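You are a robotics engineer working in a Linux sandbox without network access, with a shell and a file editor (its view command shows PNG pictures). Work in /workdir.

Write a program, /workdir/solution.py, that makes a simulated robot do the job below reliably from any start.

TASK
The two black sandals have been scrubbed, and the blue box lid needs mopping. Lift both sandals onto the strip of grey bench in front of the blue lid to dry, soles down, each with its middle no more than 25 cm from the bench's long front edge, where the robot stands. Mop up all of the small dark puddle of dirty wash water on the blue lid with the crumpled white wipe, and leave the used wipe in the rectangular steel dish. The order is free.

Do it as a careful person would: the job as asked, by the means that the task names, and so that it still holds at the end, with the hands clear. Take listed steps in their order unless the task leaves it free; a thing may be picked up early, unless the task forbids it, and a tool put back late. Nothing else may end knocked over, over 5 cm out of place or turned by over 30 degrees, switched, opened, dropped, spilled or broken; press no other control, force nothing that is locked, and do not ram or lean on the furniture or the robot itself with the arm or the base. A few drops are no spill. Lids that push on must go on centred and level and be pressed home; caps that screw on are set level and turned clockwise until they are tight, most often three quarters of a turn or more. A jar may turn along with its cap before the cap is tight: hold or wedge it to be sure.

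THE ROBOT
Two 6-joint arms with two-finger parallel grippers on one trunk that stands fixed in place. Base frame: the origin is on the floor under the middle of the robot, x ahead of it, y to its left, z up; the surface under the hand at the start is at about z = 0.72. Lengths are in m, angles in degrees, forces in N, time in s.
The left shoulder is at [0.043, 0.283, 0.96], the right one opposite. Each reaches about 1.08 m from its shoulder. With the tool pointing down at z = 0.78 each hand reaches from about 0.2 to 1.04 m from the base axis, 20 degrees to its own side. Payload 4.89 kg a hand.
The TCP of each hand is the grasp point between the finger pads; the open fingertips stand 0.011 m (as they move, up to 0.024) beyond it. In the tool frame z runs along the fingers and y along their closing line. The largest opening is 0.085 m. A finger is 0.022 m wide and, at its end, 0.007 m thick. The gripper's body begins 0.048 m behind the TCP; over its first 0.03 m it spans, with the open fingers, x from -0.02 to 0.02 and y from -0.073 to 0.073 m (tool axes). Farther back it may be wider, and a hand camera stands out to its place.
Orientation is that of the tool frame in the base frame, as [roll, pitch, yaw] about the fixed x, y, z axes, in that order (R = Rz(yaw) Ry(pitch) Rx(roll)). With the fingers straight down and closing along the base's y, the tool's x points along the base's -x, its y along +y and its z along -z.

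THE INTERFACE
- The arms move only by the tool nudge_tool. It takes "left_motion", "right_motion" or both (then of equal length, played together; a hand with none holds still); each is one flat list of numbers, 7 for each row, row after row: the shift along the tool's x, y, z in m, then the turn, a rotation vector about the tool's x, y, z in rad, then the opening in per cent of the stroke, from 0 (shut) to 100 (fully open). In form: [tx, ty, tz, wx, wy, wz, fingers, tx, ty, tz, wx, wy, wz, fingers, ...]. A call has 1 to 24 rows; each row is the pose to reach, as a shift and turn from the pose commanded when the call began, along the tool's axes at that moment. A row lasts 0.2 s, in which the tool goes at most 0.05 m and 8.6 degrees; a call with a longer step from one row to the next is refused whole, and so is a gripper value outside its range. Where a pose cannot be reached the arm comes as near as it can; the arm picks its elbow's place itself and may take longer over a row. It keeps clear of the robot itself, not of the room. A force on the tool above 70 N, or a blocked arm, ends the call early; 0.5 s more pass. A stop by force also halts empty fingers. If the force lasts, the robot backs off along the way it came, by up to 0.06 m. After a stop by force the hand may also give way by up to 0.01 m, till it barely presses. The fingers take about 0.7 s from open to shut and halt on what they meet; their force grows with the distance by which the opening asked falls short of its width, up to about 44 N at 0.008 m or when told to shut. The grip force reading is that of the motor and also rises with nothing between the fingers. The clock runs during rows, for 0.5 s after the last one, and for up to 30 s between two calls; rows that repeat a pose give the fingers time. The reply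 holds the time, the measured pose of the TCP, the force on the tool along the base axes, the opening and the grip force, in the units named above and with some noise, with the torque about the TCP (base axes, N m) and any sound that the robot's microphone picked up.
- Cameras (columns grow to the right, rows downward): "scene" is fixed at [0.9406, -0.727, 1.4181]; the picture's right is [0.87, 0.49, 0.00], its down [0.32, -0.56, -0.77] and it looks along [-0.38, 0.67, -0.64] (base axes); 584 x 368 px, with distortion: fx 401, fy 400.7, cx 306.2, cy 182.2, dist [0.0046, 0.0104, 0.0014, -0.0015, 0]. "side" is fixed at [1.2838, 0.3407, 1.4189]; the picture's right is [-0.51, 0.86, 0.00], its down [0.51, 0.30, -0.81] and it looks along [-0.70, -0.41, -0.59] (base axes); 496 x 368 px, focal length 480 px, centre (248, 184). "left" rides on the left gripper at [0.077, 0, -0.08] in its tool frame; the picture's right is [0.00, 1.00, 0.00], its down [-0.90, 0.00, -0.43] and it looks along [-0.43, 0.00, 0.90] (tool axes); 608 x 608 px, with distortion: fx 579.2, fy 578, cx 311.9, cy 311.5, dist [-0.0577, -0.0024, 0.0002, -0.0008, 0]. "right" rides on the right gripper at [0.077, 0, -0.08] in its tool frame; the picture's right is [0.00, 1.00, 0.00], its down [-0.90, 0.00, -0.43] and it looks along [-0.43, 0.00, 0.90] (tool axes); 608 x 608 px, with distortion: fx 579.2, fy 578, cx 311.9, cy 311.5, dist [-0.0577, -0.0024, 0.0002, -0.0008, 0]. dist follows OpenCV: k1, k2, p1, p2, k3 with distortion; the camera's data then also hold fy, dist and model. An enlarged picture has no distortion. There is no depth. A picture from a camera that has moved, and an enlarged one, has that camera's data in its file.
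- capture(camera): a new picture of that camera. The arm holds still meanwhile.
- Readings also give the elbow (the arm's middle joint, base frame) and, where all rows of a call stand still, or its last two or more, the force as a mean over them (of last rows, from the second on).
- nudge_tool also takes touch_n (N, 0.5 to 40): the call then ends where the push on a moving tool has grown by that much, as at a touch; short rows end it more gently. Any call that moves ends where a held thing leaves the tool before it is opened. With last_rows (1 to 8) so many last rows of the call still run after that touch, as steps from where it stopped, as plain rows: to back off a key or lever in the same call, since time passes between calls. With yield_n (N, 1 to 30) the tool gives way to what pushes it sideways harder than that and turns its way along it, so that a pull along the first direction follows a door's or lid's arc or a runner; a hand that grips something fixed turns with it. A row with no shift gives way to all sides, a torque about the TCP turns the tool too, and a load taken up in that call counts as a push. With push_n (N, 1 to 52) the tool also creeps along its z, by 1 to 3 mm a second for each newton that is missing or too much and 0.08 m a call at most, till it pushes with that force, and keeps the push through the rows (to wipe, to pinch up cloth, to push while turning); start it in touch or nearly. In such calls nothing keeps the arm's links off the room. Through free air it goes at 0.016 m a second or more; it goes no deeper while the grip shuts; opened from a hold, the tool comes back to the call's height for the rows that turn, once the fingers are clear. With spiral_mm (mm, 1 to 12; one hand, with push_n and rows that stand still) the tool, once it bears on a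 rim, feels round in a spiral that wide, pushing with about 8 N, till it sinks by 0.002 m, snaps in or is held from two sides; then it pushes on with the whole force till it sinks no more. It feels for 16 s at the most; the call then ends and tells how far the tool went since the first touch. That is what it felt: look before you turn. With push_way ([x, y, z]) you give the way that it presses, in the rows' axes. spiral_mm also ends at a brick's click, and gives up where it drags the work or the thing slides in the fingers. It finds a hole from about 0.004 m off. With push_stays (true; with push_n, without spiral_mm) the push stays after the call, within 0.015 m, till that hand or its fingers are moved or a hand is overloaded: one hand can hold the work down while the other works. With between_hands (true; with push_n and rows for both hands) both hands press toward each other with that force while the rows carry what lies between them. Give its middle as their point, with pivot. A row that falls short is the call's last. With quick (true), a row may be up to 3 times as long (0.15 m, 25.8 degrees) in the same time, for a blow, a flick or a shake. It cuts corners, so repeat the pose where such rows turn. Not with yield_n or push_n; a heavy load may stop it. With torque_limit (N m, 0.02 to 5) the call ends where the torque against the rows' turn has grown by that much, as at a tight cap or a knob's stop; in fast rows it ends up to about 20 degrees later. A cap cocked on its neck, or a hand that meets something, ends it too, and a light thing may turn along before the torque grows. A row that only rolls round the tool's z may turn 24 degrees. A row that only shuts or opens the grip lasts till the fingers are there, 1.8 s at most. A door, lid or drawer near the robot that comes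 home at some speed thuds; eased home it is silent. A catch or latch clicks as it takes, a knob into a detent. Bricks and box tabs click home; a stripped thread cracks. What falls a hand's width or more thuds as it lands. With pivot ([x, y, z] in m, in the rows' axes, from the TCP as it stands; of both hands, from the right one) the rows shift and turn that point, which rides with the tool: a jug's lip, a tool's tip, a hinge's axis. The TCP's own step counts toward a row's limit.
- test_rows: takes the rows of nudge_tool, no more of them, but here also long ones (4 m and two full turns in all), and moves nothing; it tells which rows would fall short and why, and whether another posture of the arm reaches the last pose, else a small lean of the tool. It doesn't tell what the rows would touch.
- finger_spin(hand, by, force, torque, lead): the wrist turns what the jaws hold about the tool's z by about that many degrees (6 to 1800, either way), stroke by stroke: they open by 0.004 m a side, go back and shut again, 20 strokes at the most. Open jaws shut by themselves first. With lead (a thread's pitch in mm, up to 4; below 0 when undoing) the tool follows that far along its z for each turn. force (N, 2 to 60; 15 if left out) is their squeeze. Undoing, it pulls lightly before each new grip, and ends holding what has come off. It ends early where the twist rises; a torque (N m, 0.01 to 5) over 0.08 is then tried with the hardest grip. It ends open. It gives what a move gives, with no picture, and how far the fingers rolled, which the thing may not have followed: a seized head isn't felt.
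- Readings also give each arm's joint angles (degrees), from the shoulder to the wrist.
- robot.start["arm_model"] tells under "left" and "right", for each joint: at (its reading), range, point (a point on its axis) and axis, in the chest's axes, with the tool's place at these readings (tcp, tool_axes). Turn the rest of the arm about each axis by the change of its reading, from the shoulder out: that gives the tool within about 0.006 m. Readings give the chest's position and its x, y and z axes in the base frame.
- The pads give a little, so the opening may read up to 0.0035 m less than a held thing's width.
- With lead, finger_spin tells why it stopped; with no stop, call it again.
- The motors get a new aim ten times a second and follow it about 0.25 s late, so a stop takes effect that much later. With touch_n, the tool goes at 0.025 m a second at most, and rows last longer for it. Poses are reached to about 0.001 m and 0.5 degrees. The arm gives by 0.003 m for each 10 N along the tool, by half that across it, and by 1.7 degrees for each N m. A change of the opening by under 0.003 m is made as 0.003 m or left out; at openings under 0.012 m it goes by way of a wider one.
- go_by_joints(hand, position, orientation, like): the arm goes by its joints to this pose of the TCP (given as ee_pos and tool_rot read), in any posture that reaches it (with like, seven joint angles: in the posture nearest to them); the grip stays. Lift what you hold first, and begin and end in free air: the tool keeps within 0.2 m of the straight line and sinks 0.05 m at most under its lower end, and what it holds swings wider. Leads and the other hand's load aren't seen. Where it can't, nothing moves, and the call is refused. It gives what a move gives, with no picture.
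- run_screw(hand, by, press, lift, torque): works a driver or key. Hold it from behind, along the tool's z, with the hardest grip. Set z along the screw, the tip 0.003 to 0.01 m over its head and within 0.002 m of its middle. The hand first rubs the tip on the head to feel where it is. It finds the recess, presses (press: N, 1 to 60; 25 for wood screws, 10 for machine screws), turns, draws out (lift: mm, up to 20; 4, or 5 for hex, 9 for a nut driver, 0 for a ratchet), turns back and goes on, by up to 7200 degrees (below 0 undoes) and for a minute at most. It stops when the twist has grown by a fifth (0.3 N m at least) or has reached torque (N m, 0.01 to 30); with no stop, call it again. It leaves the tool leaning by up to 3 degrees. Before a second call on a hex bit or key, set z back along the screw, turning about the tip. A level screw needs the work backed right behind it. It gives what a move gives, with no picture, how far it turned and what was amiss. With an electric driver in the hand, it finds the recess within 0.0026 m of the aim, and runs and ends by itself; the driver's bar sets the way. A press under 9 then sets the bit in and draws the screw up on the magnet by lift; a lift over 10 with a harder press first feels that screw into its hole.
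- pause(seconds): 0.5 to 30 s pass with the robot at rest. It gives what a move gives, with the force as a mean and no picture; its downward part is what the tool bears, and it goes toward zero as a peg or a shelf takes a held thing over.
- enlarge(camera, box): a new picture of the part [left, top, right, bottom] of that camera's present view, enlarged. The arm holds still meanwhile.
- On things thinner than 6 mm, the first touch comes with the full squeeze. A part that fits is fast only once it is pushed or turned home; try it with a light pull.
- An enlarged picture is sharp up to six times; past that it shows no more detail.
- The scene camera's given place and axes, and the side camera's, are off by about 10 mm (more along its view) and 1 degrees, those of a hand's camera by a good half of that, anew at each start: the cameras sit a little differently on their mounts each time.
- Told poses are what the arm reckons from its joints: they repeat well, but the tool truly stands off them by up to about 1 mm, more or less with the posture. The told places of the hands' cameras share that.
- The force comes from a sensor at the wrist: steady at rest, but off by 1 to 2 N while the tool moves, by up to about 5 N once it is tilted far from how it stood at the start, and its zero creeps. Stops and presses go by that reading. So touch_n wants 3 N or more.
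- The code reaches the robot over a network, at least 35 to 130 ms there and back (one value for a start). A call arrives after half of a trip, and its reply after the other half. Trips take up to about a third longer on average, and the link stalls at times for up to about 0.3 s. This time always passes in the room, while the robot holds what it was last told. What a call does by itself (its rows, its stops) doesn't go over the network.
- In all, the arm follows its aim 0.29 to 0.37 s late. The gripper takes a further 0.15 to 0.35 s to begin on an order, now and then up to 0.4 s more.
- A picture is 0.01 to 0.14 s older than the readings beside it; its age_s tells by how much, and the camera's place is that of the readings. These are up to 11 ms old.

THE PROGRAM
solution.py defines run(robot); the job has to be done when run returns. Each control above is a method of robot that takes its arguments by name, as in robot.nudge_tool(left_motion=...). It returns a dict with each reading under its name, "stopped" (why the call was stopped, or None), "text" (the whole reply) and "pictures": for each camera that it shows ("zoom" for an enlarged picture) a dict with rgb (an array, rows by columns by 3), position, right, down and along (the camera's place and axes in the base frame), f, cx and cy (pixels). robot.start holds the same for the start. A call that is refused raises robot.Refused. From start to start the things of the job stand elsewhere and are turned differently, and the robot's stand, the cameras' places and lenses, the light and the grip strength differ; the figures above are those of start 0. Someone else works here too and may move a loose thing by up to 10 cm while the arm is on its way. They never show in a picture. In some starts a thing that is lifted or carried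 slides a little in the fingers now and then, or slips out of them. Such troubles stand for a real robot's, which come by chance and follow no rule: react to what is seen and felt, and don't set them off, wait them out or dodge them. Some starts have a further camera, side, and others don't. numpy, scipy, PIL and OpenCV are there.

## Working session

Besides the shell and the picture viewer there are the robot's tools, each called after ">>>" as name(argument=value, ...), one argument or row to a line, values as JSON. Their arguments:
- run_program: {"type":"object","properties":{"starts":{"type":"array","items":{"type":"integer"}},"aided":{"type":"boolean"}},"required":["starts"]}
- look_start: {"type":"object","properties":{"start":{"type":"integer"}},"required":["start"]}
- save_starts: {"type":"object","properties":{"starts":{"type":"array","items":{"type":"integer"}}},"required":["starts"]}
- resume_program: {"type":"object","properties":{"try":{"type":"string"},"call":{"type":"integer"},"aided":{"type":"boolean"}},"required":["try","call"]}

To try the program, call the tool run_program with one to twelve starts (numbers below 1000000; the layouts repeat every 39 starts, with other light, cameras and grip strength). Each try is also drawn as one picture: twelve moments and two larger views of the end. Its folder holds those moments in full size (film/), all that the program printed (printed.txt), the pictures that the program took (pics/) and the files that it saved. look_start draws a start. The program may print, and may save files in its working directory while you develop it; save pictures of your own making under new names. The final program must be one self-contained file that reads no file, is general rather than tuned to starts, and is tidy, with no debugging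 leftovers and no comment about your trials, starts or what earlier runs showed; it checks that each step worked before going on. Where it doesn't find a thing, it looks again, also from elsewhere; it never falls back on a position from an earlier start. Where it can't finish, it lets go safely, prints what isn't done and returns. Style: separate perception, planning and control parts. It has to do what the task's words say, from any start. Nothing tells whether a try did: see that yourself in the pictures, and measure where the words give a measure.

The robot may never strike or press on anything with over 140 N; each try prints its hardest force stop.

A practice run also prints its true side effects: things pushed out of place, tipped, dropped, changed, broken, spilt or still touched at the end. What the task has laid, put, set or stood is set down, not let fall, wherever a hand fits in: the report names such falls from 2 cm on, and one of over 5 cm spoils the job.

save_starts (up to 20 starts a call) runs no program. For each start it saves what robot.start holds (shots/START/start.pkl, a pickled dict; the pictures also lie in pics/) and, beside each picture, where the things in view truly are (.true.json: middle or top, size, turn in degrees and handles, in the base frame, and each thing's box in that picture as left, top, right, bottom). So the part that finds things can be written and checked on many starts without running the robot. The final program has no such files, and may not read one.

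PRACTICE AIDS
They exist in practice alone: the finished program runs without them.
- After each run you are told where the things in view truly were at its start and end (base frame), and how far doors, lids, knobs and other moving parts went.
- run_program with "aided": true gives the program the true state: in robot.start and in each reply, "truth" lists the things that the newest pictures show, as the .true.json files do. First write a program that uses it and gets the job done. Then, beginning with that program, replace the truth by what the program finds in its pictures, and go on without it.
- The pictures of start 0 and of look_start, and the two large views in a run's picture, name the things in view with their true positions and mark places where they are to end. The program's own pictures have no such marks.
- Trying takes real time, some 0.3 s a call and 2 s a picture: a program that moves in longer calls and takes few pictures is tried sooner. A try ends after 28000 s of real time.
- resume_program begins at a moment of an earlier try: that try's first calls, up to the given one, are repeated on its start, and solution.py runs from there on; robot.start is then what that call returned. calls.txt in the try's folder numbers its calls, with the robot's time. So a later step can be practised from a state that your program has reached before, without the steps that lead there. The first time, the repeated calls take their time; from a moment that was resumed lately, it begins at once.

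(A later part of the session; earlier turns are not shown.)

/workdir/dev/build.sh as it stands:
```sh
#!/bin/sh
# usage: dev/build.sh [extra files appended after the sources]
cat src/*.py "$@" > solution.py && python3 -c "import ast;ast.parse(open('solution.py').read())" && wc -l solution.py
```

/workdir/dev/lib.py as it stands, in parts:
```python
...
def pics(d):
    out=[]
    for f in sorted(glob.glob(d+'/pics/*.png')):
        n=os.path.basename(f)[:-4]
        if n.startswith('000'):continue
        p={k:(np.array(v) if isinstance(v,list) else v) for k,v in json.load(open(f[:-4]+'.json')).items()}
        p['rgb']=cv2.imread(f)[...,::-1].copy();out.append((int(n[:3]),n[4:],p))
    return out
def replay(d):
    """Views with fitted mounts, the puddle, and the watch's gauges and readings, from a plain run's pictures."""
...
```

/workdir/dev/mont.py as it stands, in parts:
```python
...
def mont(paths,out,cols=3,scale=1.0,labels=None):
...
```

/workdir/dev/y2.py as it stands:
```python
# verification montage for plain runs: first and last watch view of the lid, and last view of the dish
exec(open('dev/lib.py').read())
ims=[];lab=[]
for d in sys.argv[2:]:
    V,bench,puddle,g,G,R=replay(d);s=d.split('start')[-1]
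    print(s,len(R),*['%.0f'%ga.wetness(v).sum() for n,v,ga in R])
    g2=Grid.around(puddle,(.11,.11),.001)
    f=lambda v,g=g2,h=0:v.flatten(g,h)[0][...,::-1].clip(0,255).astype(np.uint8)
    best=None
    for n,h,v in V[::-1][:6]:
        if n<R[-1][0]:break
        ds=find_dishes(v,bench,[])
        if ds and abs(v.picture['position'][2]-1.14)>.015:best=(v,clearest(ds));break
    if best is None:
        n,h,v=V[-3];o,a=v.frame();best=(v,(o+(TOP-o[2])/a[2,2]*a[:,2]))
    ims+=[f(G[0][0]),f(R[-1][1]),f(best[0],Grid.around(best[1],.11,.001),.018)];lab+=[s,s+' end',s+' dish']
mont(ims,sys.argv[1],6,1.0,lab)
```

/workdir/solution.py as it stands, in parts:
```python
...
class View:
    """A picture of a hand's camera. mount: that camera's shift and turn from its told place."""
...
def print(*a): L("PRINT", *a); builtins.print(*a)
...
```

```bash
cd /workdir; dev/build.sh; cp solution.py dev/final_v2.py; python3 - <<'E'
import ast,re
s=open('solution.py').read();t=ast.parse(s)
names=set()
for n in ast.walk(t):
    if isinstance(n,(ast.FunctionDef,ast.ClassDef)):names.add(n.name)
    if isinstance(n,ast.Name) and isinstance(n.ctx,ast.Store):names.add(n.id)
    if isinstance(n,ast.Attribute) and isinstance(n.ctx,ast.Store):names.add(n.attr)
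print('unused',[n for n in names if len(re.findall(r'\b'+n+r'\b',s))<2])
print('long',[i+1 for i,l in enumerate(s.split('\n')) if len(l)>120])
print('io',re.findall(r'open\(|pickle|truth|json',s))
E
python3 -c "import solution"; diff dev/final_v1.py solution.py | grep -c '^[<>]'; sed -n '/^class Mop/,/^def attempt/p' solution.py | sed -n 1,125p
```

```text
1713 solution.py
unused []
long []
io []
191
class Mop:
    """The wipe, in one hand or on the bench."""

    def __init__(self, scene):
        self.scene = scene
        self.hand = None
        self.gripped = False
        self.askew = 0.0        # the angle from the wipe's long axis to the jaws' closing line
        self.dabs = 0

    @property
    def held(self):
        return self.gripped and self.hand.width > 0.0009

    def fetch(self):
        """Find the wipe and pinch it up at its middle, unless it is in the fingers."""
        for attempts in range(7):
            if self.held:
                return
            try:
                self.let_go()
                wipe = self.scene.inspect_wipe()
                if self.scene.wipe_soiled or attempts > 2 or not self.draw_off_dish():
                    self.pinch(wipe, GATHER_OPENINGS)
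            except Trouble as trouble:
                print(f"Trying again: {trouble}.")
        if not self.held:
            raise Failure("the wipe could not be picked up")

    def draw_off_dish(self):
        """Draw a wipe that lies over the dish's rim onto open bench; False where it lies free already."""
        scene = self.scene
        end = plan_draw(scene.cloth, scene.dish, scene.bench, scene.room_beside_lid())
        if end is None:
            return False
        self.pinch(end, NIP_OPENINGS)
        self.carry(self.hand.pose.shifted(DRAW_LENGTH * heading(end[2])))
        self.let_go()
        return True

    def pinch(self, aim, openings):
        scene, wipe = self.scene, self.scene.wipe
        hand = self.hand = scene.take(self.hand.name) if self.hand else scene.nearest_hand(wipe)
        plan = plan_pinch(hand.arm, aim, openings, scene.dish, scene.room_over_dish(), hand.pose.yaw)
        if plan is None:
            raise Trouble("there is no room to pinch the wipe")
        pose, opening = plan
        hover = pose.at_height(0.11)
        hand.fly(hover)
        if all(apart(seen, wipe) > 0.025 for seen, *_ in scene.wipes_in(hand.capture())):
            if apart(scene.inspect_wipe(), wipe) > 0.012:
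                raise Trouble("the wipe is no longer where it was seen")
            scene.take(hand.name).fly(hover)
        hand.opening = opening
        hand.follow(pose.at_height(0.055))
        hand.follow(pose.at_height(0.0), step=0.005, touch_n=4)
        if hand.pose.position[2] > TOP + 0.034:
            raise Trouble("the fingers met something above the wipe")
        hand.grip(opening * 2 / 3, opening / 3, 0, push_n=4)
        self.gripped, self.askew = True, pose.yaw + 90 - wipe[2]
        hand.follow(pose, step=0.015)
        if not self.held:
            raise Trouble("the wipe did not come up")

    def carry(self, goal):
        hand = self.hand
        goal = hand.arm.wound(goal)
        height = plan_carry_height(hand.pose.position, goal.position, self.scene.room_over_dish())
        hand.follow(hand.pose.at_height(height), goal.at_height(height), goal, step=0.03)
        if not self.held:
            raise Trouble("the wipe slipped out of the fingers")
        hand.check_at(goal)

    def dab(self, place, aside):
        """Rest the wipe on the lid at this place for a while, and bring it back aside."""
        hand = self.hand
        down = hand.arm.drawn_in(Pose(np.r_[place, TOP + DAB_HEIGHT], hand.pose.yaw))
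        above = down.shifted(UP * 0.036)
        self.scene.wipe_soiled = True
        self.dabs += 1
        if hand.follow(above):
            hand.follow(*[down] * 14, step=0.0065, touch_n=12, last_rows=8)
        blocked = hand.pose.position[2] > down.position[2] + 0.01
        hand.follow(hand.pose.shifted(UP * 0.012), above, hand.arm.wound(aside))
        if apart(hand.pose.position, aside.position) > 0.01 or not self.held:
            self.carry(aside)
        if blocked:
            raise Trouble("the wipe met something above the lid")

    def lay_in_dish(self):
        scene = self.scene
        hand = scene.take(self.hand.name)
        pose = plan_upright(hand.arm, scene.dish, scene.dish[2] + self.askew, scene.room_over_dish(), hand.pose.yaw)
        if pose is None:
            raise Trouble("the dish lies out of reach")
        self.carry(pose)
        self.let_go()

    def let_go(self):
        """Leave the fingers empty and open, and the wipe lying where the hand is."""
        hand = self.hand
        if hand is None or hand.opening == 100:
            return
        if self.held:
            hand.follow(hand.pose.at_height(SHUT_TIP - 0.004), step=0.005, touch_n=4)
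        low = hand.pose
        if self.gripped:
            self.scene.wipe = np.r_[low.position[:2], low.yaw + 90 - self.askew]
            self.gripped = False
            hand.grip(50)
            hand.follow(low.shifted(UP * 0.015))
            hand.grip(20)           # this sheds the folds that cling to the fingers' backs
        hand.follow(low.at_height(max(0.07, hand.pose.position[2] - TOP)), step=0.015)
        hand.grip(100)


class PuddleWatch:
    """The free hand's camera, looking at the puddle from two sides in turn."""

    def __init__(self, scene, mop):
        self.mop = mop
        self.hand = next(hand for hand in scene.hands.values() if hand is not mop.hand)
        self.grid = Grid.around(scene.puddle, (0.085, 0.1), 0.001)
        centre = np.r_[scene.puddle, TOP]
        outward = scene.bench.front[2] + 90 * self.hand.arm.side
```

>>> run_program(
  starts=[38,107,78,120,204,129,173,256,337,418,498,543],
)

```text
start 38: the program ran to its end; ended at 413 s after 193 calls; force stops 0; side effects: none; picture: runs/041_start38/film.png
truly, at the start (base frame, m): black right sandal middle [0.716, 0.309, 0.76], turned 136.0 degrees; bench front top [0.378, 0.22, 0.72], turned -90.0 degrees; black left sandal middle [0.905, -0.002, 0.76], turned 172.0 degrees; white wipe middle [0.759, -0.285, 0.731], its own corners [[0.755, -0.205, 0.727], [0.687, -0.35, 0.722], [0.801, -0.383, 0.72], [0.78, -0.211, 0.725]], 61% lying open; steel dish for used swabs middle [0.593, -0.32, 0.729], turned 77.0 degrees; cream brush cup middle [0.61, -0.52, 0.768], turned -90.0 degrees
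truly, at the end (base frame, m): black right sandal middle [0.409, 0.37, 0.76], turned -180.0 degrees; bench front top [0.378, 0.22, 0.72], turned -90.0 degrees; black left sandal middle [0.408, 0.211, 0.76], turned 179.0 degrees; white wipe middle [0.597, -0.317, 0.74], its own corners [[0.595, -0.263, 0.735], [0.563, -0.363, 0.737], [0.625, -0.379, 0.74], [0.616, -0.269, 0.73]], 27% lying open; steel dish for used swabs middle [0.593, -0.32, 0.729], turned 77.0 degrees; yellow hand brush middle [0.44, 0.6, 0.732], turned -90.0 degrees; cream brush cup middle [0.61, -0.52, 0.768], turned -90.0 degrees; yellow tape roll middle [0.38, 0.75, 0.735], turned -90.0 degrees
truly, parts that move: steel pump dish slides from 0 (shut) to 6 (open) mm: -0 at the start, -0 to -0 on the way, -0 at the end
Trying again: the sandal is no longer where it was seen.
Done: both sandals on the strip.
Done: the puddle mopped up.
Done: the wipe in the dish.

start 107: the program ran to its end; ended at 482 s after 220 calls; force stops 0; side effects: none; picture: runs/041_start107/film.png
truly, at the start (base frame, m): black right sandal middle [0.755, 0.246, 0.76], turned -99.0 degrees; bench front top [0.428, 0.17, 0.72], turned -90.0 degrees; black left sandal middle [0.957, 0.015, 0.76], turned 179.0 degrees; white wipe middle [0.808, -0.335, 0.737], its own corners [[0.802, -0.257, 0.731], [0.738, -0.4, 0.722], [0.851, -0.428, 0.72], [0.826, -0.262, 0.727]], 60% lying open; steel dish for used swabs middle [0.85, -0.298, 0.729], turned -60.0 degrees; pale blue toothbrush middle [0.77, 0.45, 0.727], turned 0.0 degrees; cotton swab middle [0.918, 0.389, 0.747], turned -74.0 degrees; yellow hand brush middle [0.49, 0.55, 0.732], turned -90.0 degrees; cotton swab middle [0.915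, 0.395, 0.743], turned -99.0 degrees; cotton swab middle [0.917, 0.384, 0.741], turned -66.0 degrees; cotton swab middle [0.92, 0.394, 0.743], turned -99.0 degrees; cotton swab middle [0.921, 0.386, 0.741], turned -66.0 degrees; cotton swab middle [0.917, 0.399, 0.738], turned -112.0 degrees; steel pump dish middle [0.98, 0.242, 0.815], slid to -0.0 (shut 0.0, open 0.006); cotton swab middle [0.926, 0.397, 0.746], turned -99.0 degrees; cotton swab middle [0.921, 0.38, 0.735], turned -51.0 degrees
truly, at the end (base frame, m): black right sandal middle [0.459, 0.316, 0.76], turned -180.0 degrees; bench front top [0.428, 0.17, 0.72], turned -90.0 degrees; black left sandal middle [0.461, 0.076, 0.76], turned 180.0 degrees; white wipe middle [0.852, -0.29, 0.739], its own corners [[0.823, -0.243, 0.737], [0.855, -0.348, 0.74], [0.909, -0.33, 0.73], [0.843, -0.235, 0.728]], 26% lying open; steel dish for used swabs middle [0.85, -0.298, 0.729], turned -60.0 degrees; yellow hand brush middle [0.49, 0.55, 0.732], turned -90.0 degrees; yellow tape roll middle [0.43, 0.7, 0.735], turned -90.0 degrees; cream brush cup middle [0.66, -0.57, 0.768], turned -90.0 degrees
truly, parts that move: steel pump dish slides from 0 (shut) to 6 (open) mm: -0 at the start, -0 to -0 on the way, -0 at the end
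Done: both sandals on the strip.
Done: the puddle mopped up.
Done: the wipe in the dish.

start 78: the program ran to its end; ended at 417 s after 197 calls; force stops 0; side effects: none; picture: runs/041_start78/film.png
truly, at the start (base frame, m): black right sandal middle [0.716, 0.209, 0.76], turned 136.0 degrees; bench front top [0.378, 0.12, 0.72], turned -90.0 degrees; black left sandal middle [0.901, -0.095, 0.76], turned 173.0 degrees; white wipe middle [0.759, -0.385, 0.731], its own corners [[0.755, -0.305, 0.727], [0.687, -0.45, 0.722], [0.801, -0.483, 0.72], [0.78, -0.311, 0.725]], 61% lying open; steel dish for used swabs middle [0.364, -0.24, 0.729], turned 131.0 degrees; pale blue toothbrush middle [0.72, 0.4, 0.727], turned 0.0 degrees; cotton swab middle [0.868, 0.339, 0.747], turned -74.0 degrees; cotton swab middle [0.865, 0.345, 0.743], turned -99.0 degrees; cotton swab middle [0.87, 0.344, 0.743], turned -99.0 degrees; cotton swab middle [0.867, 0.334, 0.741], turned -66.0 degrees; cotton swab middle [0.876, 0.347, 0.746], turned -99.0 degrees; cotton swab middle [0.871, 0.336, 0.741], turned -66.0 degrees; cotton swab middle [0.867, 0.349, 0.738], turned -112.0 degrees; cotton swab middle [0.875, 0.34, 0.741], turned -66.0 degrees; cotton swab middle [0.881, 0.348, 0.746], turned -99.0 degrees; cotton swab middle [0.872, 0.349, 0.738], turned -112.0 degrees
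truly, at the end (base frame, m): black right sandal middle [0.414, 0.273, 0.76], turned -180.0 degrees; bench front top [0.378, 0.12, 0.72], turned -90.0 degrees; black left sandal middle [0.41, 0.033, 0.76], turned 179.0 degrees; white wipe middle [0.365, -0.232, 0.739], its own corners [[0.324, -0.196, 0.737], [0.377, -0.285, 0.729], [0.433, -0.259, 0.731], [0.343, -0.183, 0.727]], 26% lying open; steel dish for used swabs middle [0.364, -0.24, 0.729], turned 131.0 degrees; yellow hand brush middle [0.44, 0.5, 0.732], turned -90.0 degrees; yellow tape roll middle [0.38, 0.65, 0.735], turned -90.0 degrees; cream brush cup middle [0.61, -0.62, 0.768], turned -90.0 degrees
truly, parts that move: steel pump dish slides from 0 (shut) to 6 (open) mm: -0 at the start, -0 to -0 on the way, -0 at the end
The sandal caught or slipped on the way; looking at it again.
Done: both sandals on the strip.
Done: the puddle mopped up.
Done: the wipe in the dish.

start 120: the program ran to its end; ended at 444 s after 198 calls; force stops 0; side effects: none; picture: runs/041_start120/film.png
truly, at the start (base frame, m): black right sandal middle [0.766, 0.309, 0.76], turned 136.0 degrees; bench front top [0.428, 0.22, 0.72], turned -90.0 degrees; black left sandal middle [0.98, -0.052, 0.76], turned 128.0 degrees; white wipe middle [0.809, -0.285, 0.731], its own corners [[0.805, -0.205, 0.727], [0.737, -0.35, 0.722], [0.851, -0.383, 0.72], [0.83, -0.211, 0.725]], 61% lying open; steel dish for used swabs middle [0.515, -0.15, 0.729], turned -150.0 degrees; pale blue toothbrush middle [0.77, 0.5, 0.727], turned 0.0 degrees; yellow hand brush middle [0.49, 0.6, 0.732], turned -90.0 degrees; cotton swab middle [0.918, 0.439, 0.747], turned -74.0 degrees; cotton swab middle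 [0.915, 0.445, 0.743], turned -99.0 degrees; cotton swab middle [0.917, 0.434, 0.741], turned -66.0 degrees; cotton swab middle [0.92, 0.444, 0.743], turned -99.0 degrees; cotton swab middle [0.921, 0.436, 0.741], turned -66.0 degrees; cotton swab middle [0.917, 0.449, 0.738], turned -112.0 degrees; cotton swab middle [0.926, 0.447, 0.746], turned -99.0 degrees; cotton swab middle [0.925, 0.44, 0.741], turned -66.0 degrees; cotton swab middle [0.921, 0.43, 0.735], turned -51.0 degrees
truly, at the end (base frame, m): black right sandal middle [0.459, 0.364, 0.76], turned -179.0 degrees; bench front top [0.428, 0.22, 0.72], turned -90.0 degrees; black left sandal middle [0.455, 0.145, 0.76], turned -180.0 degrees; white wipe middle [0.521, -0.148, 0.74], its own corners [[0.556, -0.104, 0.736], [0.46, -0.158, 0.743], [0.491, -0.209, 0.726], [0.567, -0.124, 0.73]], 27% lying open; steel dish for used swabs middle [0.515, -0.15, 0.729], turned -150.0 degrees; yellow hand brush middle [0.49, 0.6, 0.732], turned -90.0 degrees; yellow tape roll middle [0.43, 0.75, 0.735], turned -90.0 degrees; cream brush cup middle [0.66, -0.52, 0.768], turned -90.0 degrees
truly, parts that move: steel pump dish slides from 0 (shut) to 6 (open) mm: -0 at the start, -0 to -0 on the way, -0 at the end
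Done: both sandals on the strip.
Done: the puddle mopped up.
Done: the wipe in the dish.

start 204: the program ran to its end; ended at 377 s after 175 calls; force stops 0; side effects: none; picture: runs/041_start204/film.png
truly, at the start (base frame, m): black right sandal middle [0.716, 0.209, 0.76], turned 136.0 degrees; bench front top [0.378, 0.12, 0.72], turned -90.0 degrees; black left sandal middle [0.96, -0.142, 0.76], turned -43.0 degrees; white wipe middle [0.759, -0.385, 0.731], its own corners [[0.755, -0.305, 0.727], [0.687, -0.45, 0.722], [0.801, -0.483, 0.72], [0.78, -0.311, 0.725]], 61% lying open; steel dish for used swabs middle [0.504, -0.277, 0.729], turned 48.0 degrees; cream brush cup middle [0.61, -0.62, 0.768], turned -90.0 degrees; pale blue toothbrush middle [0.72, 0.4, 0.727], turned 0.0 degrees; yellow hand brush middle [0.44, 0.5, 0.732], turned -90.0 degrees; green screw cap middle [0.92, -0.66, 0.885], turned -90.0 degrees; sponge middle [0.75, -0.66, 0.736]; steel pump dish middle [0.93, 0.192, 0.815], slid to -0.0 (shut 0.0, open 0.006); cotton swab middle [0.868, 0.339, 0.747], turned -74.0 degrees; cotton swab middle [0.867, 0.334, 0.741], turned -66.0 degrees; steel pump collar middle [0.93, 0.192, 0.768], turned -81.0 degrees; cotton swab middle [0.865, 0.345, 0.743], turned -99.0 degrees
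truly, at the end (base frame, m): black right sandal middle [0.408, 0.252, 0.76], turned 136.0 degrees; bench front top [0.378, 0.12, 0.72], turned -90.0 degrees; black left sandal middle [0.415, 0.031, 0.76], turned 0.0 degrees; white wipe middle [0.512, -0.275, 0.74], its own corners [[0.531, -0.224, 0.736], [0.463, -0.298, 0.736], [0.501, -0.346, 0.744], [0.547, -0.24, 0.73]], 27% lying open; steel dish for used swabs middle [0.504, -0.277, 0.729], turned 48.0 degrees; yellow hand brush middle [0.44, 0.5, 0.732], turned -90.0 degrees; yellow tape roll middle [0.38, 0.65, 0.735], turned -90.0 degrees; cream brush cup middle [0.61, -0.62, 0.768], turned -90.0 degrees
truly, parts that move: steel pump dish slides from 0 (shut) to 6 (open) mm: -0 at the start, -0 to -0 on the way, -0 at the end
Done: both sandals on the strip.
Done: the puddle mopped up.
Done: the wipe in the dish.

start 129: the program ran to its end; ended at 393 s after 182 calls; force stops 0; side effects: none; picture: runs/041_start129/film.png
truly, at the start (base frame, m): black right sandal middle [0.716, 0.209, 0.76], turned 136.0 degrees; bench front top [0.378, 0.12, 0.72], turned -90.0 degrees; black left sandal middle [0.93, -0.248, 0.76], turned 114.0 degrees; white wipe middle [0.759, -0.385, 0.731], its own corners [[0.755, -0.305, 0.727], [0.687, -0.45, 0.722], [0.801, -0.483, 0.72], [0.78, -0.311, 0.725]], 61% lying open; steel dish for used swabs middle [0.567, -0.507, 0.729], turned 18.0 degrees; cream brush cup middle [0.61, -0.62, 0.768], turned -90.0 degrees; green screw cap middle [0.92, -0.66, 0.885], turned -90.0 degrees; sponge middle [0.75, -0.66, 0.736]; pale blue toothbrush middle [0.72, 0.4, 0.727], turned 0.0 degrees; yellow hand brush middle [0.44, 0.5, 0.732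], turned -90.0 degrees
truly, at the end (base frame, m): black right sandal middle [0.409, 0.268, 0.76], turned -180.0 degrees; bench front top [0.378, 0.12, 0.72], turned -90.0 degrees; black left sandal middle [0.409, 0.049, 0.76], turned 179.0 degrees; white wipe middle [0.576, -0.505, 0.741], its own corners [[0.615, -0.464, 0.735], [0.516, -0.504, 0.74], [0.532, -0.565, 0.739], [0.623, -0.486, 0.731]], 28% lying open; steel dish for used swabs middle [0.567, -0.507, 0.729], turned 18.0 degrees; yellow hand brush middle [0.44, 0.5, 0.732], turned -90.0 degrees; yellow tape roll middle [0.38, 0.65, 0.735], turned -90.0 degrees; cream brush cup middle [0.61, -0.62, 0.768], turned -90.0 degrees
truly, parts that move: steel pump dish slides from 0 (shut) to 6 (open) mm: -0 at the start, -0 to -0 on the way, -0 at the end
Done: both sandals on the strip.
Done: the puddle mopped up.
Done: the wipe in the dish.

start 173: the program ran to its end; ended at 419 s after 200 calls; force stops 0; side effects: none; picture: runs/041_start173/film.png
truly, at the start (base frame, m): black right sandal middle [0.731, 0.323, 0.76], turned -92.0 degrees; bench front top [0.378, 0.22, 0.72], turned -90.0 degrees; black left sandal middle [0.913, -0.038, 0.76], turned 119.0 degrees; white wipe middle [0.759, -0.285, 0.731], its own corners [[0.755, -0.205, 0.727], [0.687, -0.35, 0.722], [0.801, -0.383, 0.72], [0.78, -0.211, 0.725]], 61% lying open; steel dish for used swabs middle [0.507, -0.263, 0.729], turned -48.0 degrees; pale blue toothbrush middle [0.72, 0.5, 0.727], turned 0.0 degrees
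truly, at the end (base frame, m): black right sandal middle [0.406, 0.367, 0.76], turned -180.0 degrees; bench front top [0.378, 0.22, 0.72], turned -90.0 degrees; black left sandal middle [0.41, 0.148, 0.76], turned 180.0 degrees; white wipe middle [0.507, -0.257, 0.74], its own corners [[0.467, -0.22, 0.736], [0.527, -0.314, 0.739], [0.578, -0.284, 0.74], [0.486, -0.207, 0.727]], 26% lying open; steel dish for used swabs middle [0.507, -0.263, 0.729], turned -48.0 degrees; yellow hand brush middle [0.44, 0.6, 0.732], turned -90.0 degrees; cream brush cup middle [0.61, -0.52, 0.768], turned -90.0 degrees; yellow tape roll middle [0.38, 0.75, 0.735], turned -90.0 degrees
truly, parts that move: steel pump dish slides from 0 (shut) to 6 (open) mm: -0 at the start, -0 to -0 on the way, -0 at the end
Done: both sandals on the strip.
Done: the puddle mopped up.
Done: the wipe in the dish.

start 256: the program ran to its end; ended at 407 s after 185 calls; force stops 0; side effects: none; picture: runs/041_start256/film.png
truly, at the start (base frame, m): black right sandal middle [0.766, 0.259, 0.76], turned 136.0 degrees; bench front top [0.428, 0.17, 0.72], turned -90.0 degrees; black left sandal middle [0.925, -0.042, 0.76], turned -170.0 degrees; white wipe middle [0.809, -0.335, 0.731], its own corners [[0.805, -0.255, 0.727], [0.737, -0.4, 0.722], [0.851, -0.433, 0.72], [0.83, -0.261, 0.725]], 61% lying open; steel dish for used swabs middle [0.515, -0.34, 0.729], turned -58.0 degrees; yellow hand brush middle [0.49, 0.55, 0.732], turned -90.0 degrees
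truly, at the end (base frame, m): black right sandal middle [0.458, 0.314, 0.76], turned 180.0 degrees; bench front top [0.428, 0.17, 0.72], turned -90.0 degrees; black left sandal middle [0.459, 0.093, 0.76], turned 180.0 degrees; white wipe middle [0.516, -0.334, 0.74], its own corners [[0.478, -0.295, 0.736], [0.522, -0.391, 0.732], [0.582, -0.369, 0.737], [0.498, -0.283, 0.728]], 26% lying open; steel dish for used swabs middle [0.515, -0.34, 0.729], turned -58.0 degrees; yellow hand brush middle [0.49, 0.55, 0.732], turned -90.0 degrees; yellow tape roll middle [0.43, 0.7, 0.735], turned -90.0 degrees; cream brush cup middle [0.66, -0.57, 0.768], turned -90.0 degrees
truly, parts that move: steel pump dish slides from 0 (shut) to 6 (open) mm: -0 at the start, -0 to -0 on the way, -0 at the end
Trying again: the sandal is no longer where it was seen.
Done: both sandals on the strip.
Done: the puddle mopped up.
Done: the wipe in the dish.

start 337: the program ran to its end; ended at 421 s after 195 calls; force stops 0; side effects: none; picture: runs/041_start337/film.png
truly, at the start (base frame, m): black right sandal middle [0.716, 0.259, 0.76], turned 136.0 degrees; bench front top [0.378, 0.17, 0.72], turned -90.0 degrees; black left sandal middle [0.948, -0.074, 0.76], turned 90.0 degrees; white wipe middle [0.759, -0.335, 0.731], its own corners [[0.755, -0.255, 0.727], [0.687, -0.4, 0.722], [0.801, -0.433, 0.72], [0.78, -0.261, 0.725]], 61% lying open; steel dish for used swabs middle [0.444, -0.293, 0.729], turned 150.0 degrees; pale blue toothbrush middle [0.72, 0.45, 0.727], turned 0.0 degrees; cotton swab middle [0.868, 0.389, 0.747], turned -74.0 degrees; cotton swab middle [0.865, 0.395, 0.743], turned -99.0 degrees; cotton swab middle [0.867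, 0.384, 0.741], turned -66.0 degrees; cotton swab middle [0.87, 0.394, 0.743], turned -99.0 degrees; steel pump dish middle [0.93, 0.242, 0.815], slid to -0.0 (shut 0.0, open 0.006); cotton swab middle [0.871, 0.386, 0.741], turned -66.0 degrees; cotton swab middle [0.876, 0.397, 0.746], turned -99.0 degrees; cotton swab middle [0.867, 0.399, 0.738], turned -112.0 degrees; cotton swab middle [0.875, 0.39, 0.741], turned -66.0 degrees; cotton swab middle [0.884, 0.389, 0.746], turned -100.0 degrees
truly, at the end (base frame, m): black right sandal middle [0.409, 0.312, 0.76], turned -180.0 degrees; bench front top [0.378, 0.17, 0.72], turned -90.0 degrees; black left sandal middle [0.413, 0.092, 0.76], turned 0.0 degrees; white wipe middle [0.443, -0.288, 0.74], its own corners [[0.4, -0.265, 0.736], [0.463, -0.324, 0.727], [0.507, -0.287, 0.729], [0.415, -0.249, 0.728]], 23% lying open; steel dish for used swabs middle [0.444, -0.293, 0.729], turned 150.0 degrees; yellow hand brush middle [0.44, 0.55, 0.732], turned -90.0 degrees; cream brush cup middle [0.61, -0.57, 0.768], turned -90.0 degrees; yellow tape roll middle [0.38, 0.7, 0.735], turned -90.0 degrees
truly, parts that move: steel pump dish slides from 0 (shut) to 6 (open) mm: -0 at the start, -0 to -0 on the way, -0 at the end
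The sandal caught or slipped on the way; looking at it again.
Done: both sandals on the strip.
Done: the puddle mopped up.
Done: the wipe in the dish.

start 418: the program ran to its end; ended at 409 s after 196 calls; force stops 0; side effects: none; picture: runs/041_start418/film.png
truly, at the start (base frame, m): black right sandal middle [0.766, 0.309, 0.76], turned 136.0 degrees; bench front top [0.428, 0.22, 0.72], turned -90.0 degrees; black left sandal middle [0.952, 0.025, 0.76], turned 166.0 degrees; white wipe middle [0.809, -0.285, 0.731], its own corners [[0.805, -0.205, 0.727], [0.737, -0.35, 0.722], [0.851, -0.383, 0.72], [0.83, -0.211, 0.725]], 61% lying open; steel dish for used swabs middle [0.694, -0.284, 0.729], turned -104.0 degrees; pale blue toothbrush middle [0.77, 0.5, 0.727], turned 0.0 degrees; steel pump dish middle [0.98, 0.292, 0.815], slid to -0.0 (shut 0.0, open 0.006); steel pump collar middle [0.98, 0.292, 0.768], turned -81.0 degrees; cotton swab middle [0.918, 0.439, 0.747], turned -74.0 degrees; cotton swab middle [0.917, 0.434, 0.741], turned -66.0 degrees; cotton swab middle [0.915, 0.445, 0.743], turned -99.0 degrees; cotton swab middle [0.92, 0.444, 0.743], turned -99.0 degrees; cotton swab middle [0.921, 0.436, 0.741], turned -66.0 degrees; cotton swab middle [0.921, 0.43, 0.735], turned -51.0 degrees; cotton swab middle [0.926, 0.447, 0.746], turned -99.0 degrees; cotton swab middle [0.925, 0.44, 0.741], turned -66.0 degrees
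truly, at the end (base frame, m): black right sandal middle [0.458, 0.365, 0.76], turned 180.0 degrees; bench front top [0.428, 0.22, 0.72], turned -90.0 degrees; black left sandal middle [0.458, 0.205, 0.76], turned 179.0 degrees; white wipe middle [0.699, -0.281, 0.739], its own corners [[0.7, -0.227, 0.735], [0.661, -0.322, 0.74], [0.717, -0.352, 0.73], [0.72, -0.233, 0.732]], 28% lying open; steel dish for used swabs middle [0.694, -0.284, 0.729], turned -104.0 degrees; yellow hand brush middle [0.49, 0.6, 0.732], turned -90.0 degrees; yellow tape roll middle [0.43, 0.75, 0.735], turned -90.0 degrees; cream brush cup middle [0.66, -0.52, 0.768], turned -90.0 degrees
truly, parts that move: steel pump dish slides from 0 (shut) to 6 (open) mm: -0 at the start, -0 to -0 on the way, -0 at the end
Done: both sandals on the strip.
Done: the puddle mopped up.
Done: the wipe in the dish.

start 498: the program ran to its end; ended at 360 s after 163 calls; force stops 0; side effects: none; picture: runs/041_start498/film.png
truly, at the start (base frame, m): black right sandal middle [0.716, 0.309, 0.76], turned 136.0 degrees; bench front top [0.378, 0.22, 0.72], turned -90.0 degrees; black left sandal middle [0.903, 0.007, 0.76], turned -9.0 degrees; white wipe middle [0.759, -0.285, 0.731], its own corners [[0.755, -0.205, 0.727], [0.687, -0.35, 0.722], [0.801, -0.383, 0.72], [0.78, -0.211, 0.725]], 61% lying open; steel dish for used swabs middle [0.399, -0.08, 0.729], turned 36.0 degrees; pale blue toothbrush middle [0.72, 0.5, 0.727], turned 0.0 degrees; steel pump dish middle [0.93, 0.292, 0.815], slid to -0.0 (shut 0.0, open 0.006); cotton swab middle [0.868, 0.439, 0.747], turned -74.0 degrees; cotton swab middle [0.867, 0.434, 0.741], turned -66.0 degrees; cotton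 swab middle [0.865, 0.445, 0.743], turned -99.0 degrees; cotton swab middle [0.87, 0.444, 0.743], turned -99.0 degrees; steel pump collar middle [0.93, 0.292, 0.768], turned -81.0 degrees; cotton swab middle [0.871, 0.436, 0.741], turned -66.0 degrees; cotton swab middle [0.871, 0.43, 0.735], turned -51.0 degrees; cotton swab middle [0.867, 0.449, 0.738], turned -112.0 degrees; cotton swab middle [0.876, 0.447, 0.746], turned -99.0 degrees
truly, at the end (base frame, m): black right sandal middle [0.407, 0.368, 0.76], turned -180.0 degrees; bench front top [0.378, 0.22, 0.72], turned -90.0 degrees; black left sandal middle [0.412, 0.167, 0.76], turned -1.0 degrees; white wipe middle [0.407, -0.076, 0.74], its own corners [[0.431, -0.028, 0.734], [0.356, -0.089, 0.734], [0.394, -0.145, 0.745], [0.445, -0.048, 0.73]], 26% lying open; steel dish for used swabs middle [0.399, -0.08, 0.729], turned 36.0 degrees; yellow hand brush middle [0.44, 0.6, 0.732], turned -90.0 degrees; cream brush cup middle [0.61, -0.52, 0.768], turned -90.0 degrees; yellow tape roll middle [0.38, 0.75, 0.735], turned -90.0 degrees
truly, parts that move: steel pump dish slides from 0 (shut) to 6 (open) mm: -0 at the start, -0 to -0 on the way, -0 at the end
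Done: both sandals on the strip.
Done: the puddle mopped up.
Done: the wipe in the dish.

start 543: the program ran to its end; ended at 486 s after 242 calls; force stops 0; side effects: none; picture: runs/041_start543/film.png
truly, at the start (base frame, m): black right sandal middle [0.766, 0.209, 0.76], turned 136.0 degrees; bench front top [0.428, 0.12, 0.72], turned -90.0 degrees; black left sandal middle [0.933, -0.086, 0.76], turned 153.0 degrees; white wipe middle [0.809, -0.385, 0.731], its own corners [[0.805, -0.305, 0.727], [0.737, -0.451, 0.722], [0.851, -0.483, 0.72], [0.83, -0.311, 0.725]], 62% lying open; steel dish for used swabs middle [0.736, -0.249, 0.729], turned 103.0 degrees; yellow hand brush middle [0.49, 0.5, 0.732], turned -90.0 degrees; cream brush cup middle [0.66, -0.62, 0.768], turned -90.0 degrees; pale blue toothbrush middle [0.77, 0.4, 0.727], turned 0.0 degrees
truly, at the end (base frame, m): black right sandal middle [0.458, 0.268, 0.76], turned -180.0 degrees; bench front top [0.428, 0.12, 0.72], turned -90.0 degrees; black left sandal middle [0.46, 0.049, 0.76], turned 179.0 degrees; white wipe middle [0.739, -0.242, 0.74], its own corners [[0.715, -0.194, 0.736], [0.728, -0.299, 0.728], [0.792, -0.279, 0.746], [0.737, -0.192, 0.729]], 27% lying open; steel dish for used swabs middle [0.736, -0.249, 0.729], turned 103.0 degrees; yellow hand brush middle [0.49, 0.5, 0.732], turned -90.0 degrees; yellow tape roll middle [0.43, 0.65, 0.735], turned -90.0 degrees; cream brush cup middle [0.66, -0.62, 0.768], turned -90.0 degrees
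truly, parts that move: steel pump dish slides from 0 (shut) to 6 (open) mm: -0 at the start, -0 to -0 on the way, -0 at the end
The sandal caught or slipped on the way; looking at it again.
Done: both sandals on the strip.
Done: the puddle mopped up.
Done: the wipe in the dish.
```

```bash
cd /workdir; python3 dev/y2.py view/ver41.png runs/041_start*; cat > dev/y10.py <<'E'
exec(open('dev/lib.py').read())
ims=[];lab=[]
for d in sorted(glob.glob('runs/041_start*')):
    P=pics(d);sv=[View(p,np.zeros(6)) for n,h,p in P[:8]]
    V,bench,puddle,g,G,R=replay(d)
    print(d,'front edge x %.3f'%bench.front[0],'lid near edge x %.3f'%bench.lid[:,0].min())
    f=sorted(glob.glob(d+'/film/*.png'))[-1];ims.append(cv2.imread(f));lab.append(d.split('start')[1])
mont(ims,'view/end41.png',3,0.8,lab)
E
python3 dev/y10.py; cmp solution.py dev/final_v2.py && echo same
```

```text
107 13 1842 1384 1107 962 677 584 480 307 21 10 7 2 1
120 16 1849 1658 1182 974 861 831 766 476 194 77 58 28 19 9 0 0
129 16 1827 1510 1321 983 694 510 331 271 154 59 41 20 10 8 1 1
173 16 1769 1351 1048 863 614 491 357 266 101 45 16 8 5 5 0 0
204 15 1818 1527 1127 1080 739 595 418 339 200 118 100 48 25 2 1
256 12 1845 1336 1128 844 440 254 121 70 35 9 2 2
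337 16 1825 1588 1437 974 843 714 434 236 49 17 10 5 5 3 2 2
38 13 1830 1287 1092 906 660 592 317 316 193 77 21 0 0
418 11 1828 1279 1035 675 522 291 170 14 6 2 1
498 13 1828 1448 1063 962 728 508 363 379 251 95 13 3 1
543 14 1842 1506 1108 1055 861 677 471 349 181 69 36 7 0 0
78 17 1837 1529 1194 1062 1035 948 754 472 287 139 98 32 16 10 3 2 1
runs/041_start107 front edge x 0.290 lid near edge x 0.644
runs/041_start120 front edge x 0.290 lid near edge x 0.648
runs/041_start129 front edge x 0.240 lid near edge x 0.604
runs/041_start173 front edge x 0.242 lid near edge x 0.600
runs/041_start204 front edge x 0.240 lid near edge x 0.604
runs/041_start256 front edge x 0.290 lid near edge x 0.648
runs/041_start337 front edge x 0.240 lid near edge x 0.599
runs/041_start38 front edge x 0.242 lid near edge x 0.600
runs/041_start418 front edge x 0.290 lid near edge x 0.648
runs/041_start498 front edge x 0.240 lid near edge x 0.596
runs/041_start543 front edge x 0.292 lid near edge x 0.648
runs/041_start78 front edge x 0.240 lid near edge x 0.600
same
```

View /workdir/view/ver41.png

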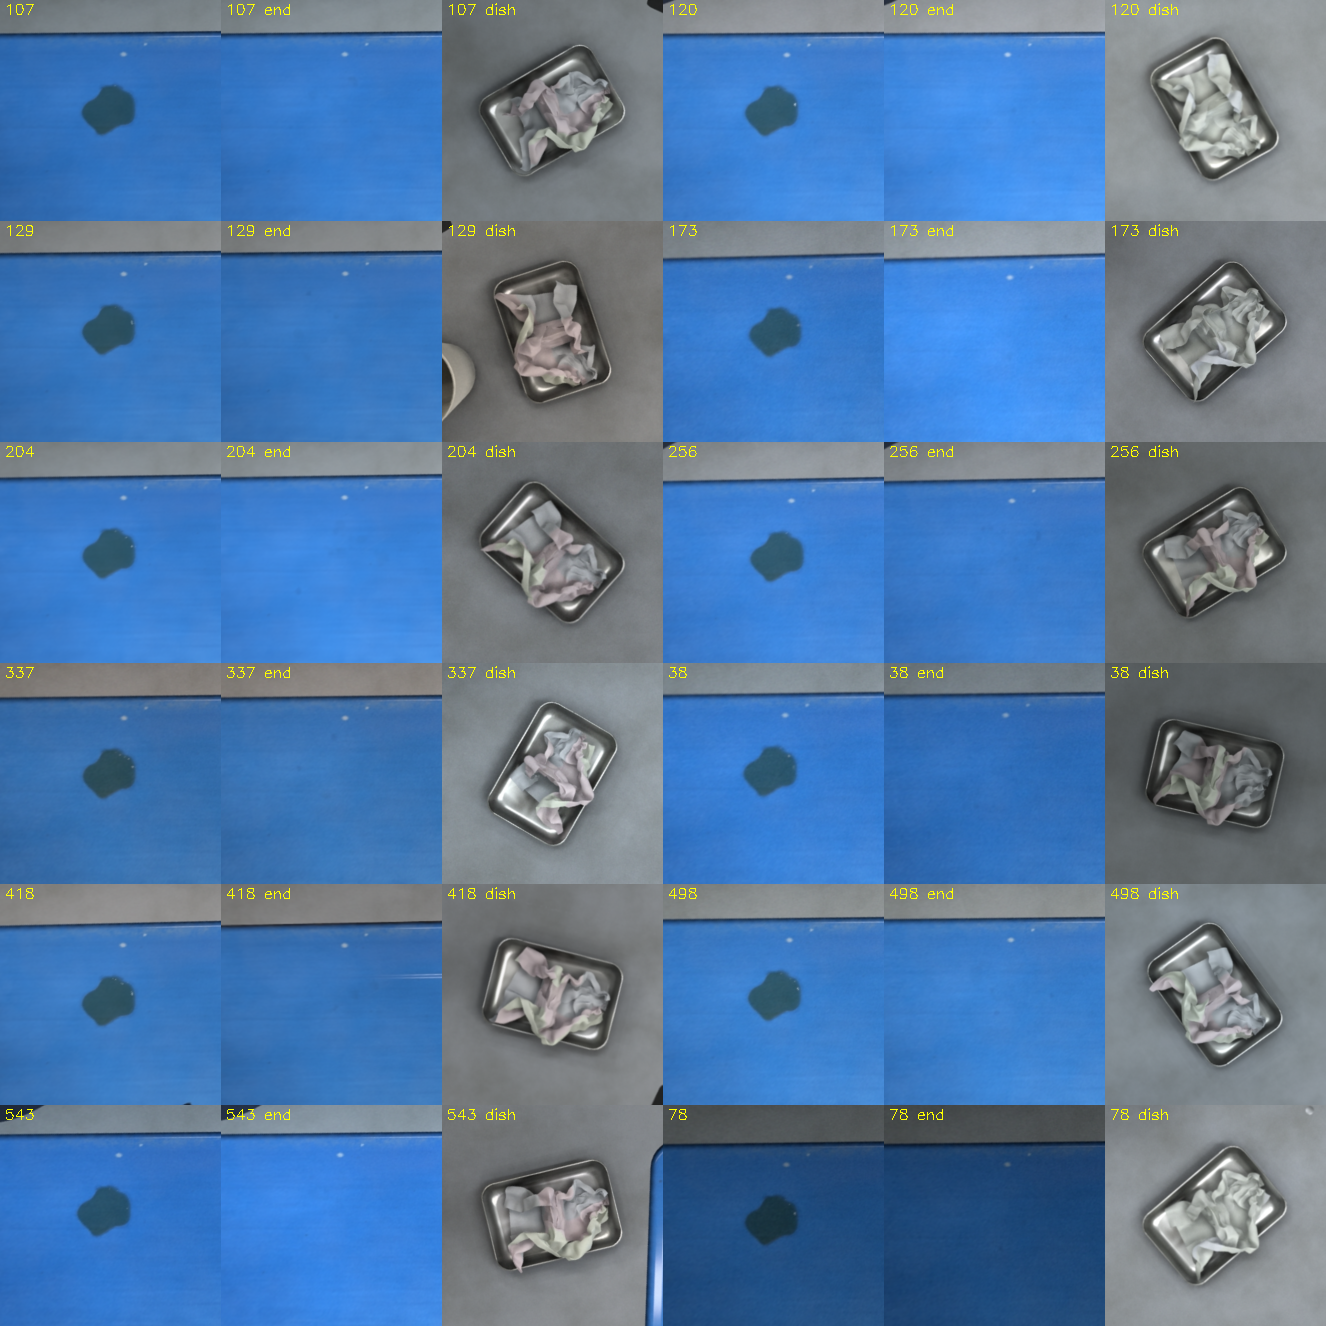

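View /workdir/view/end41.png

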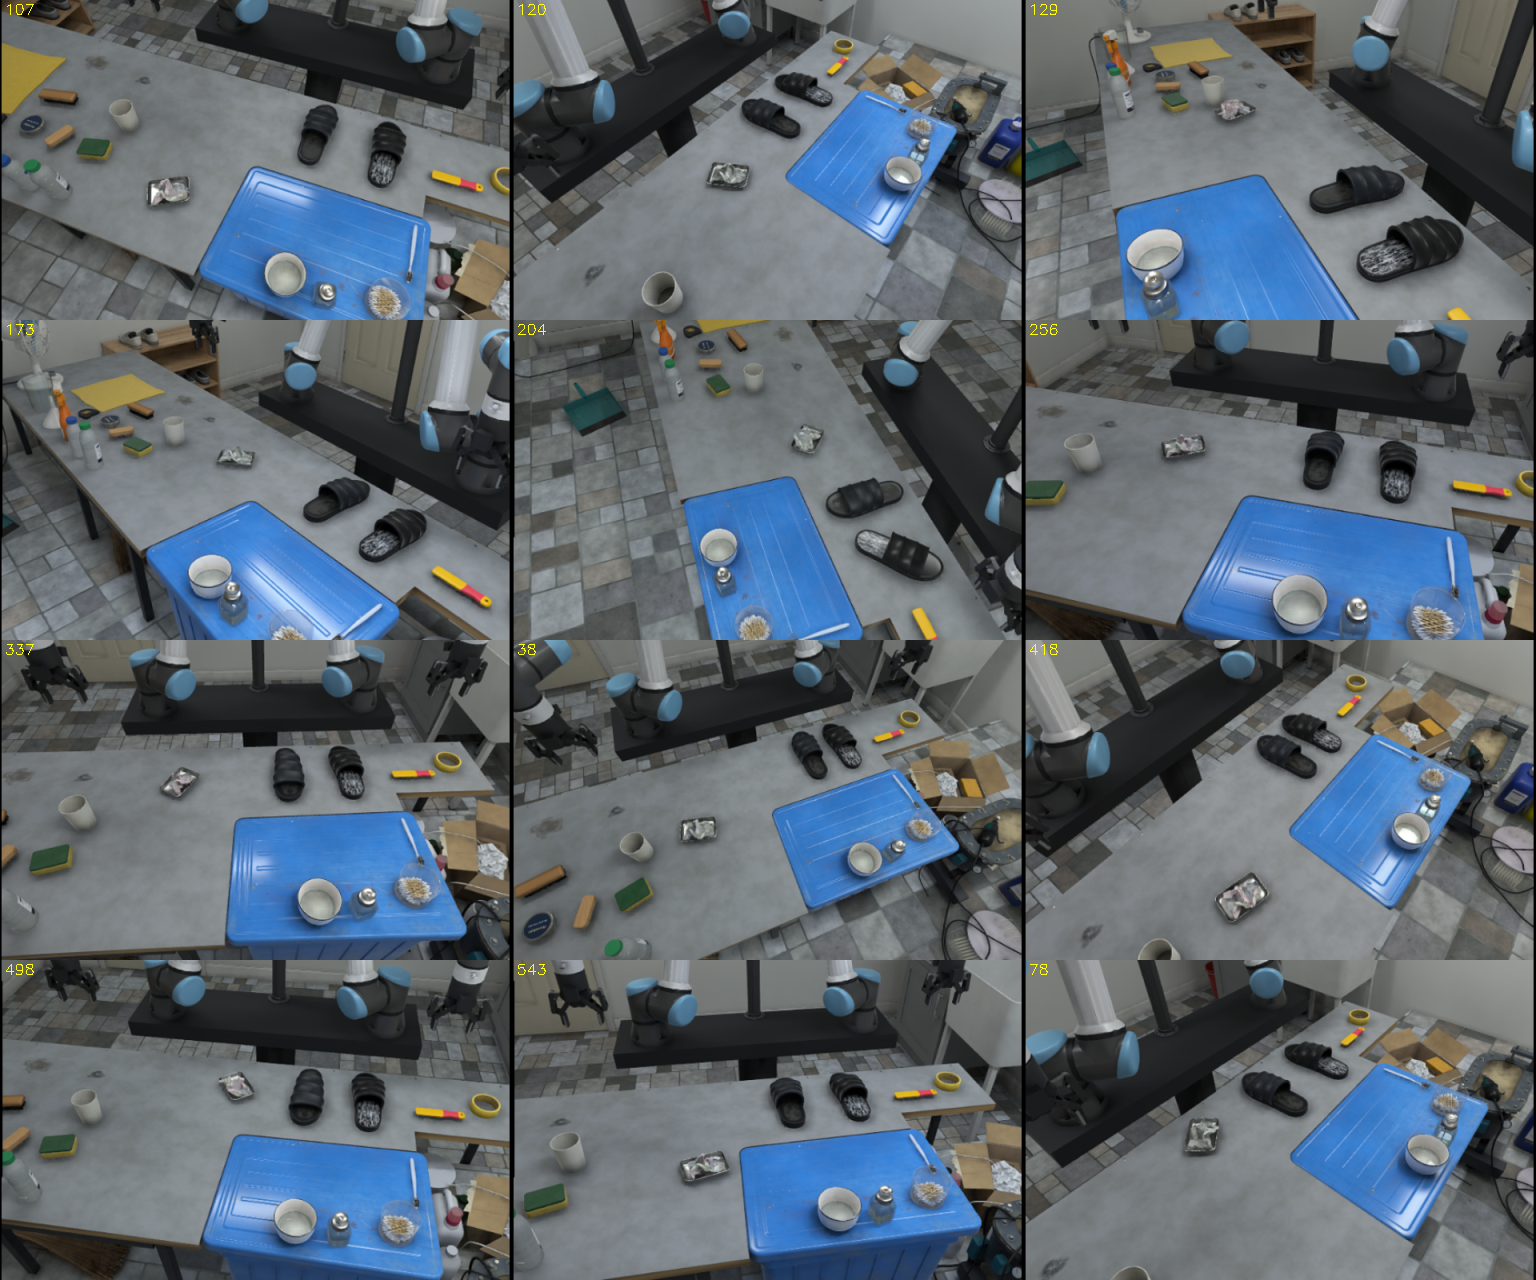

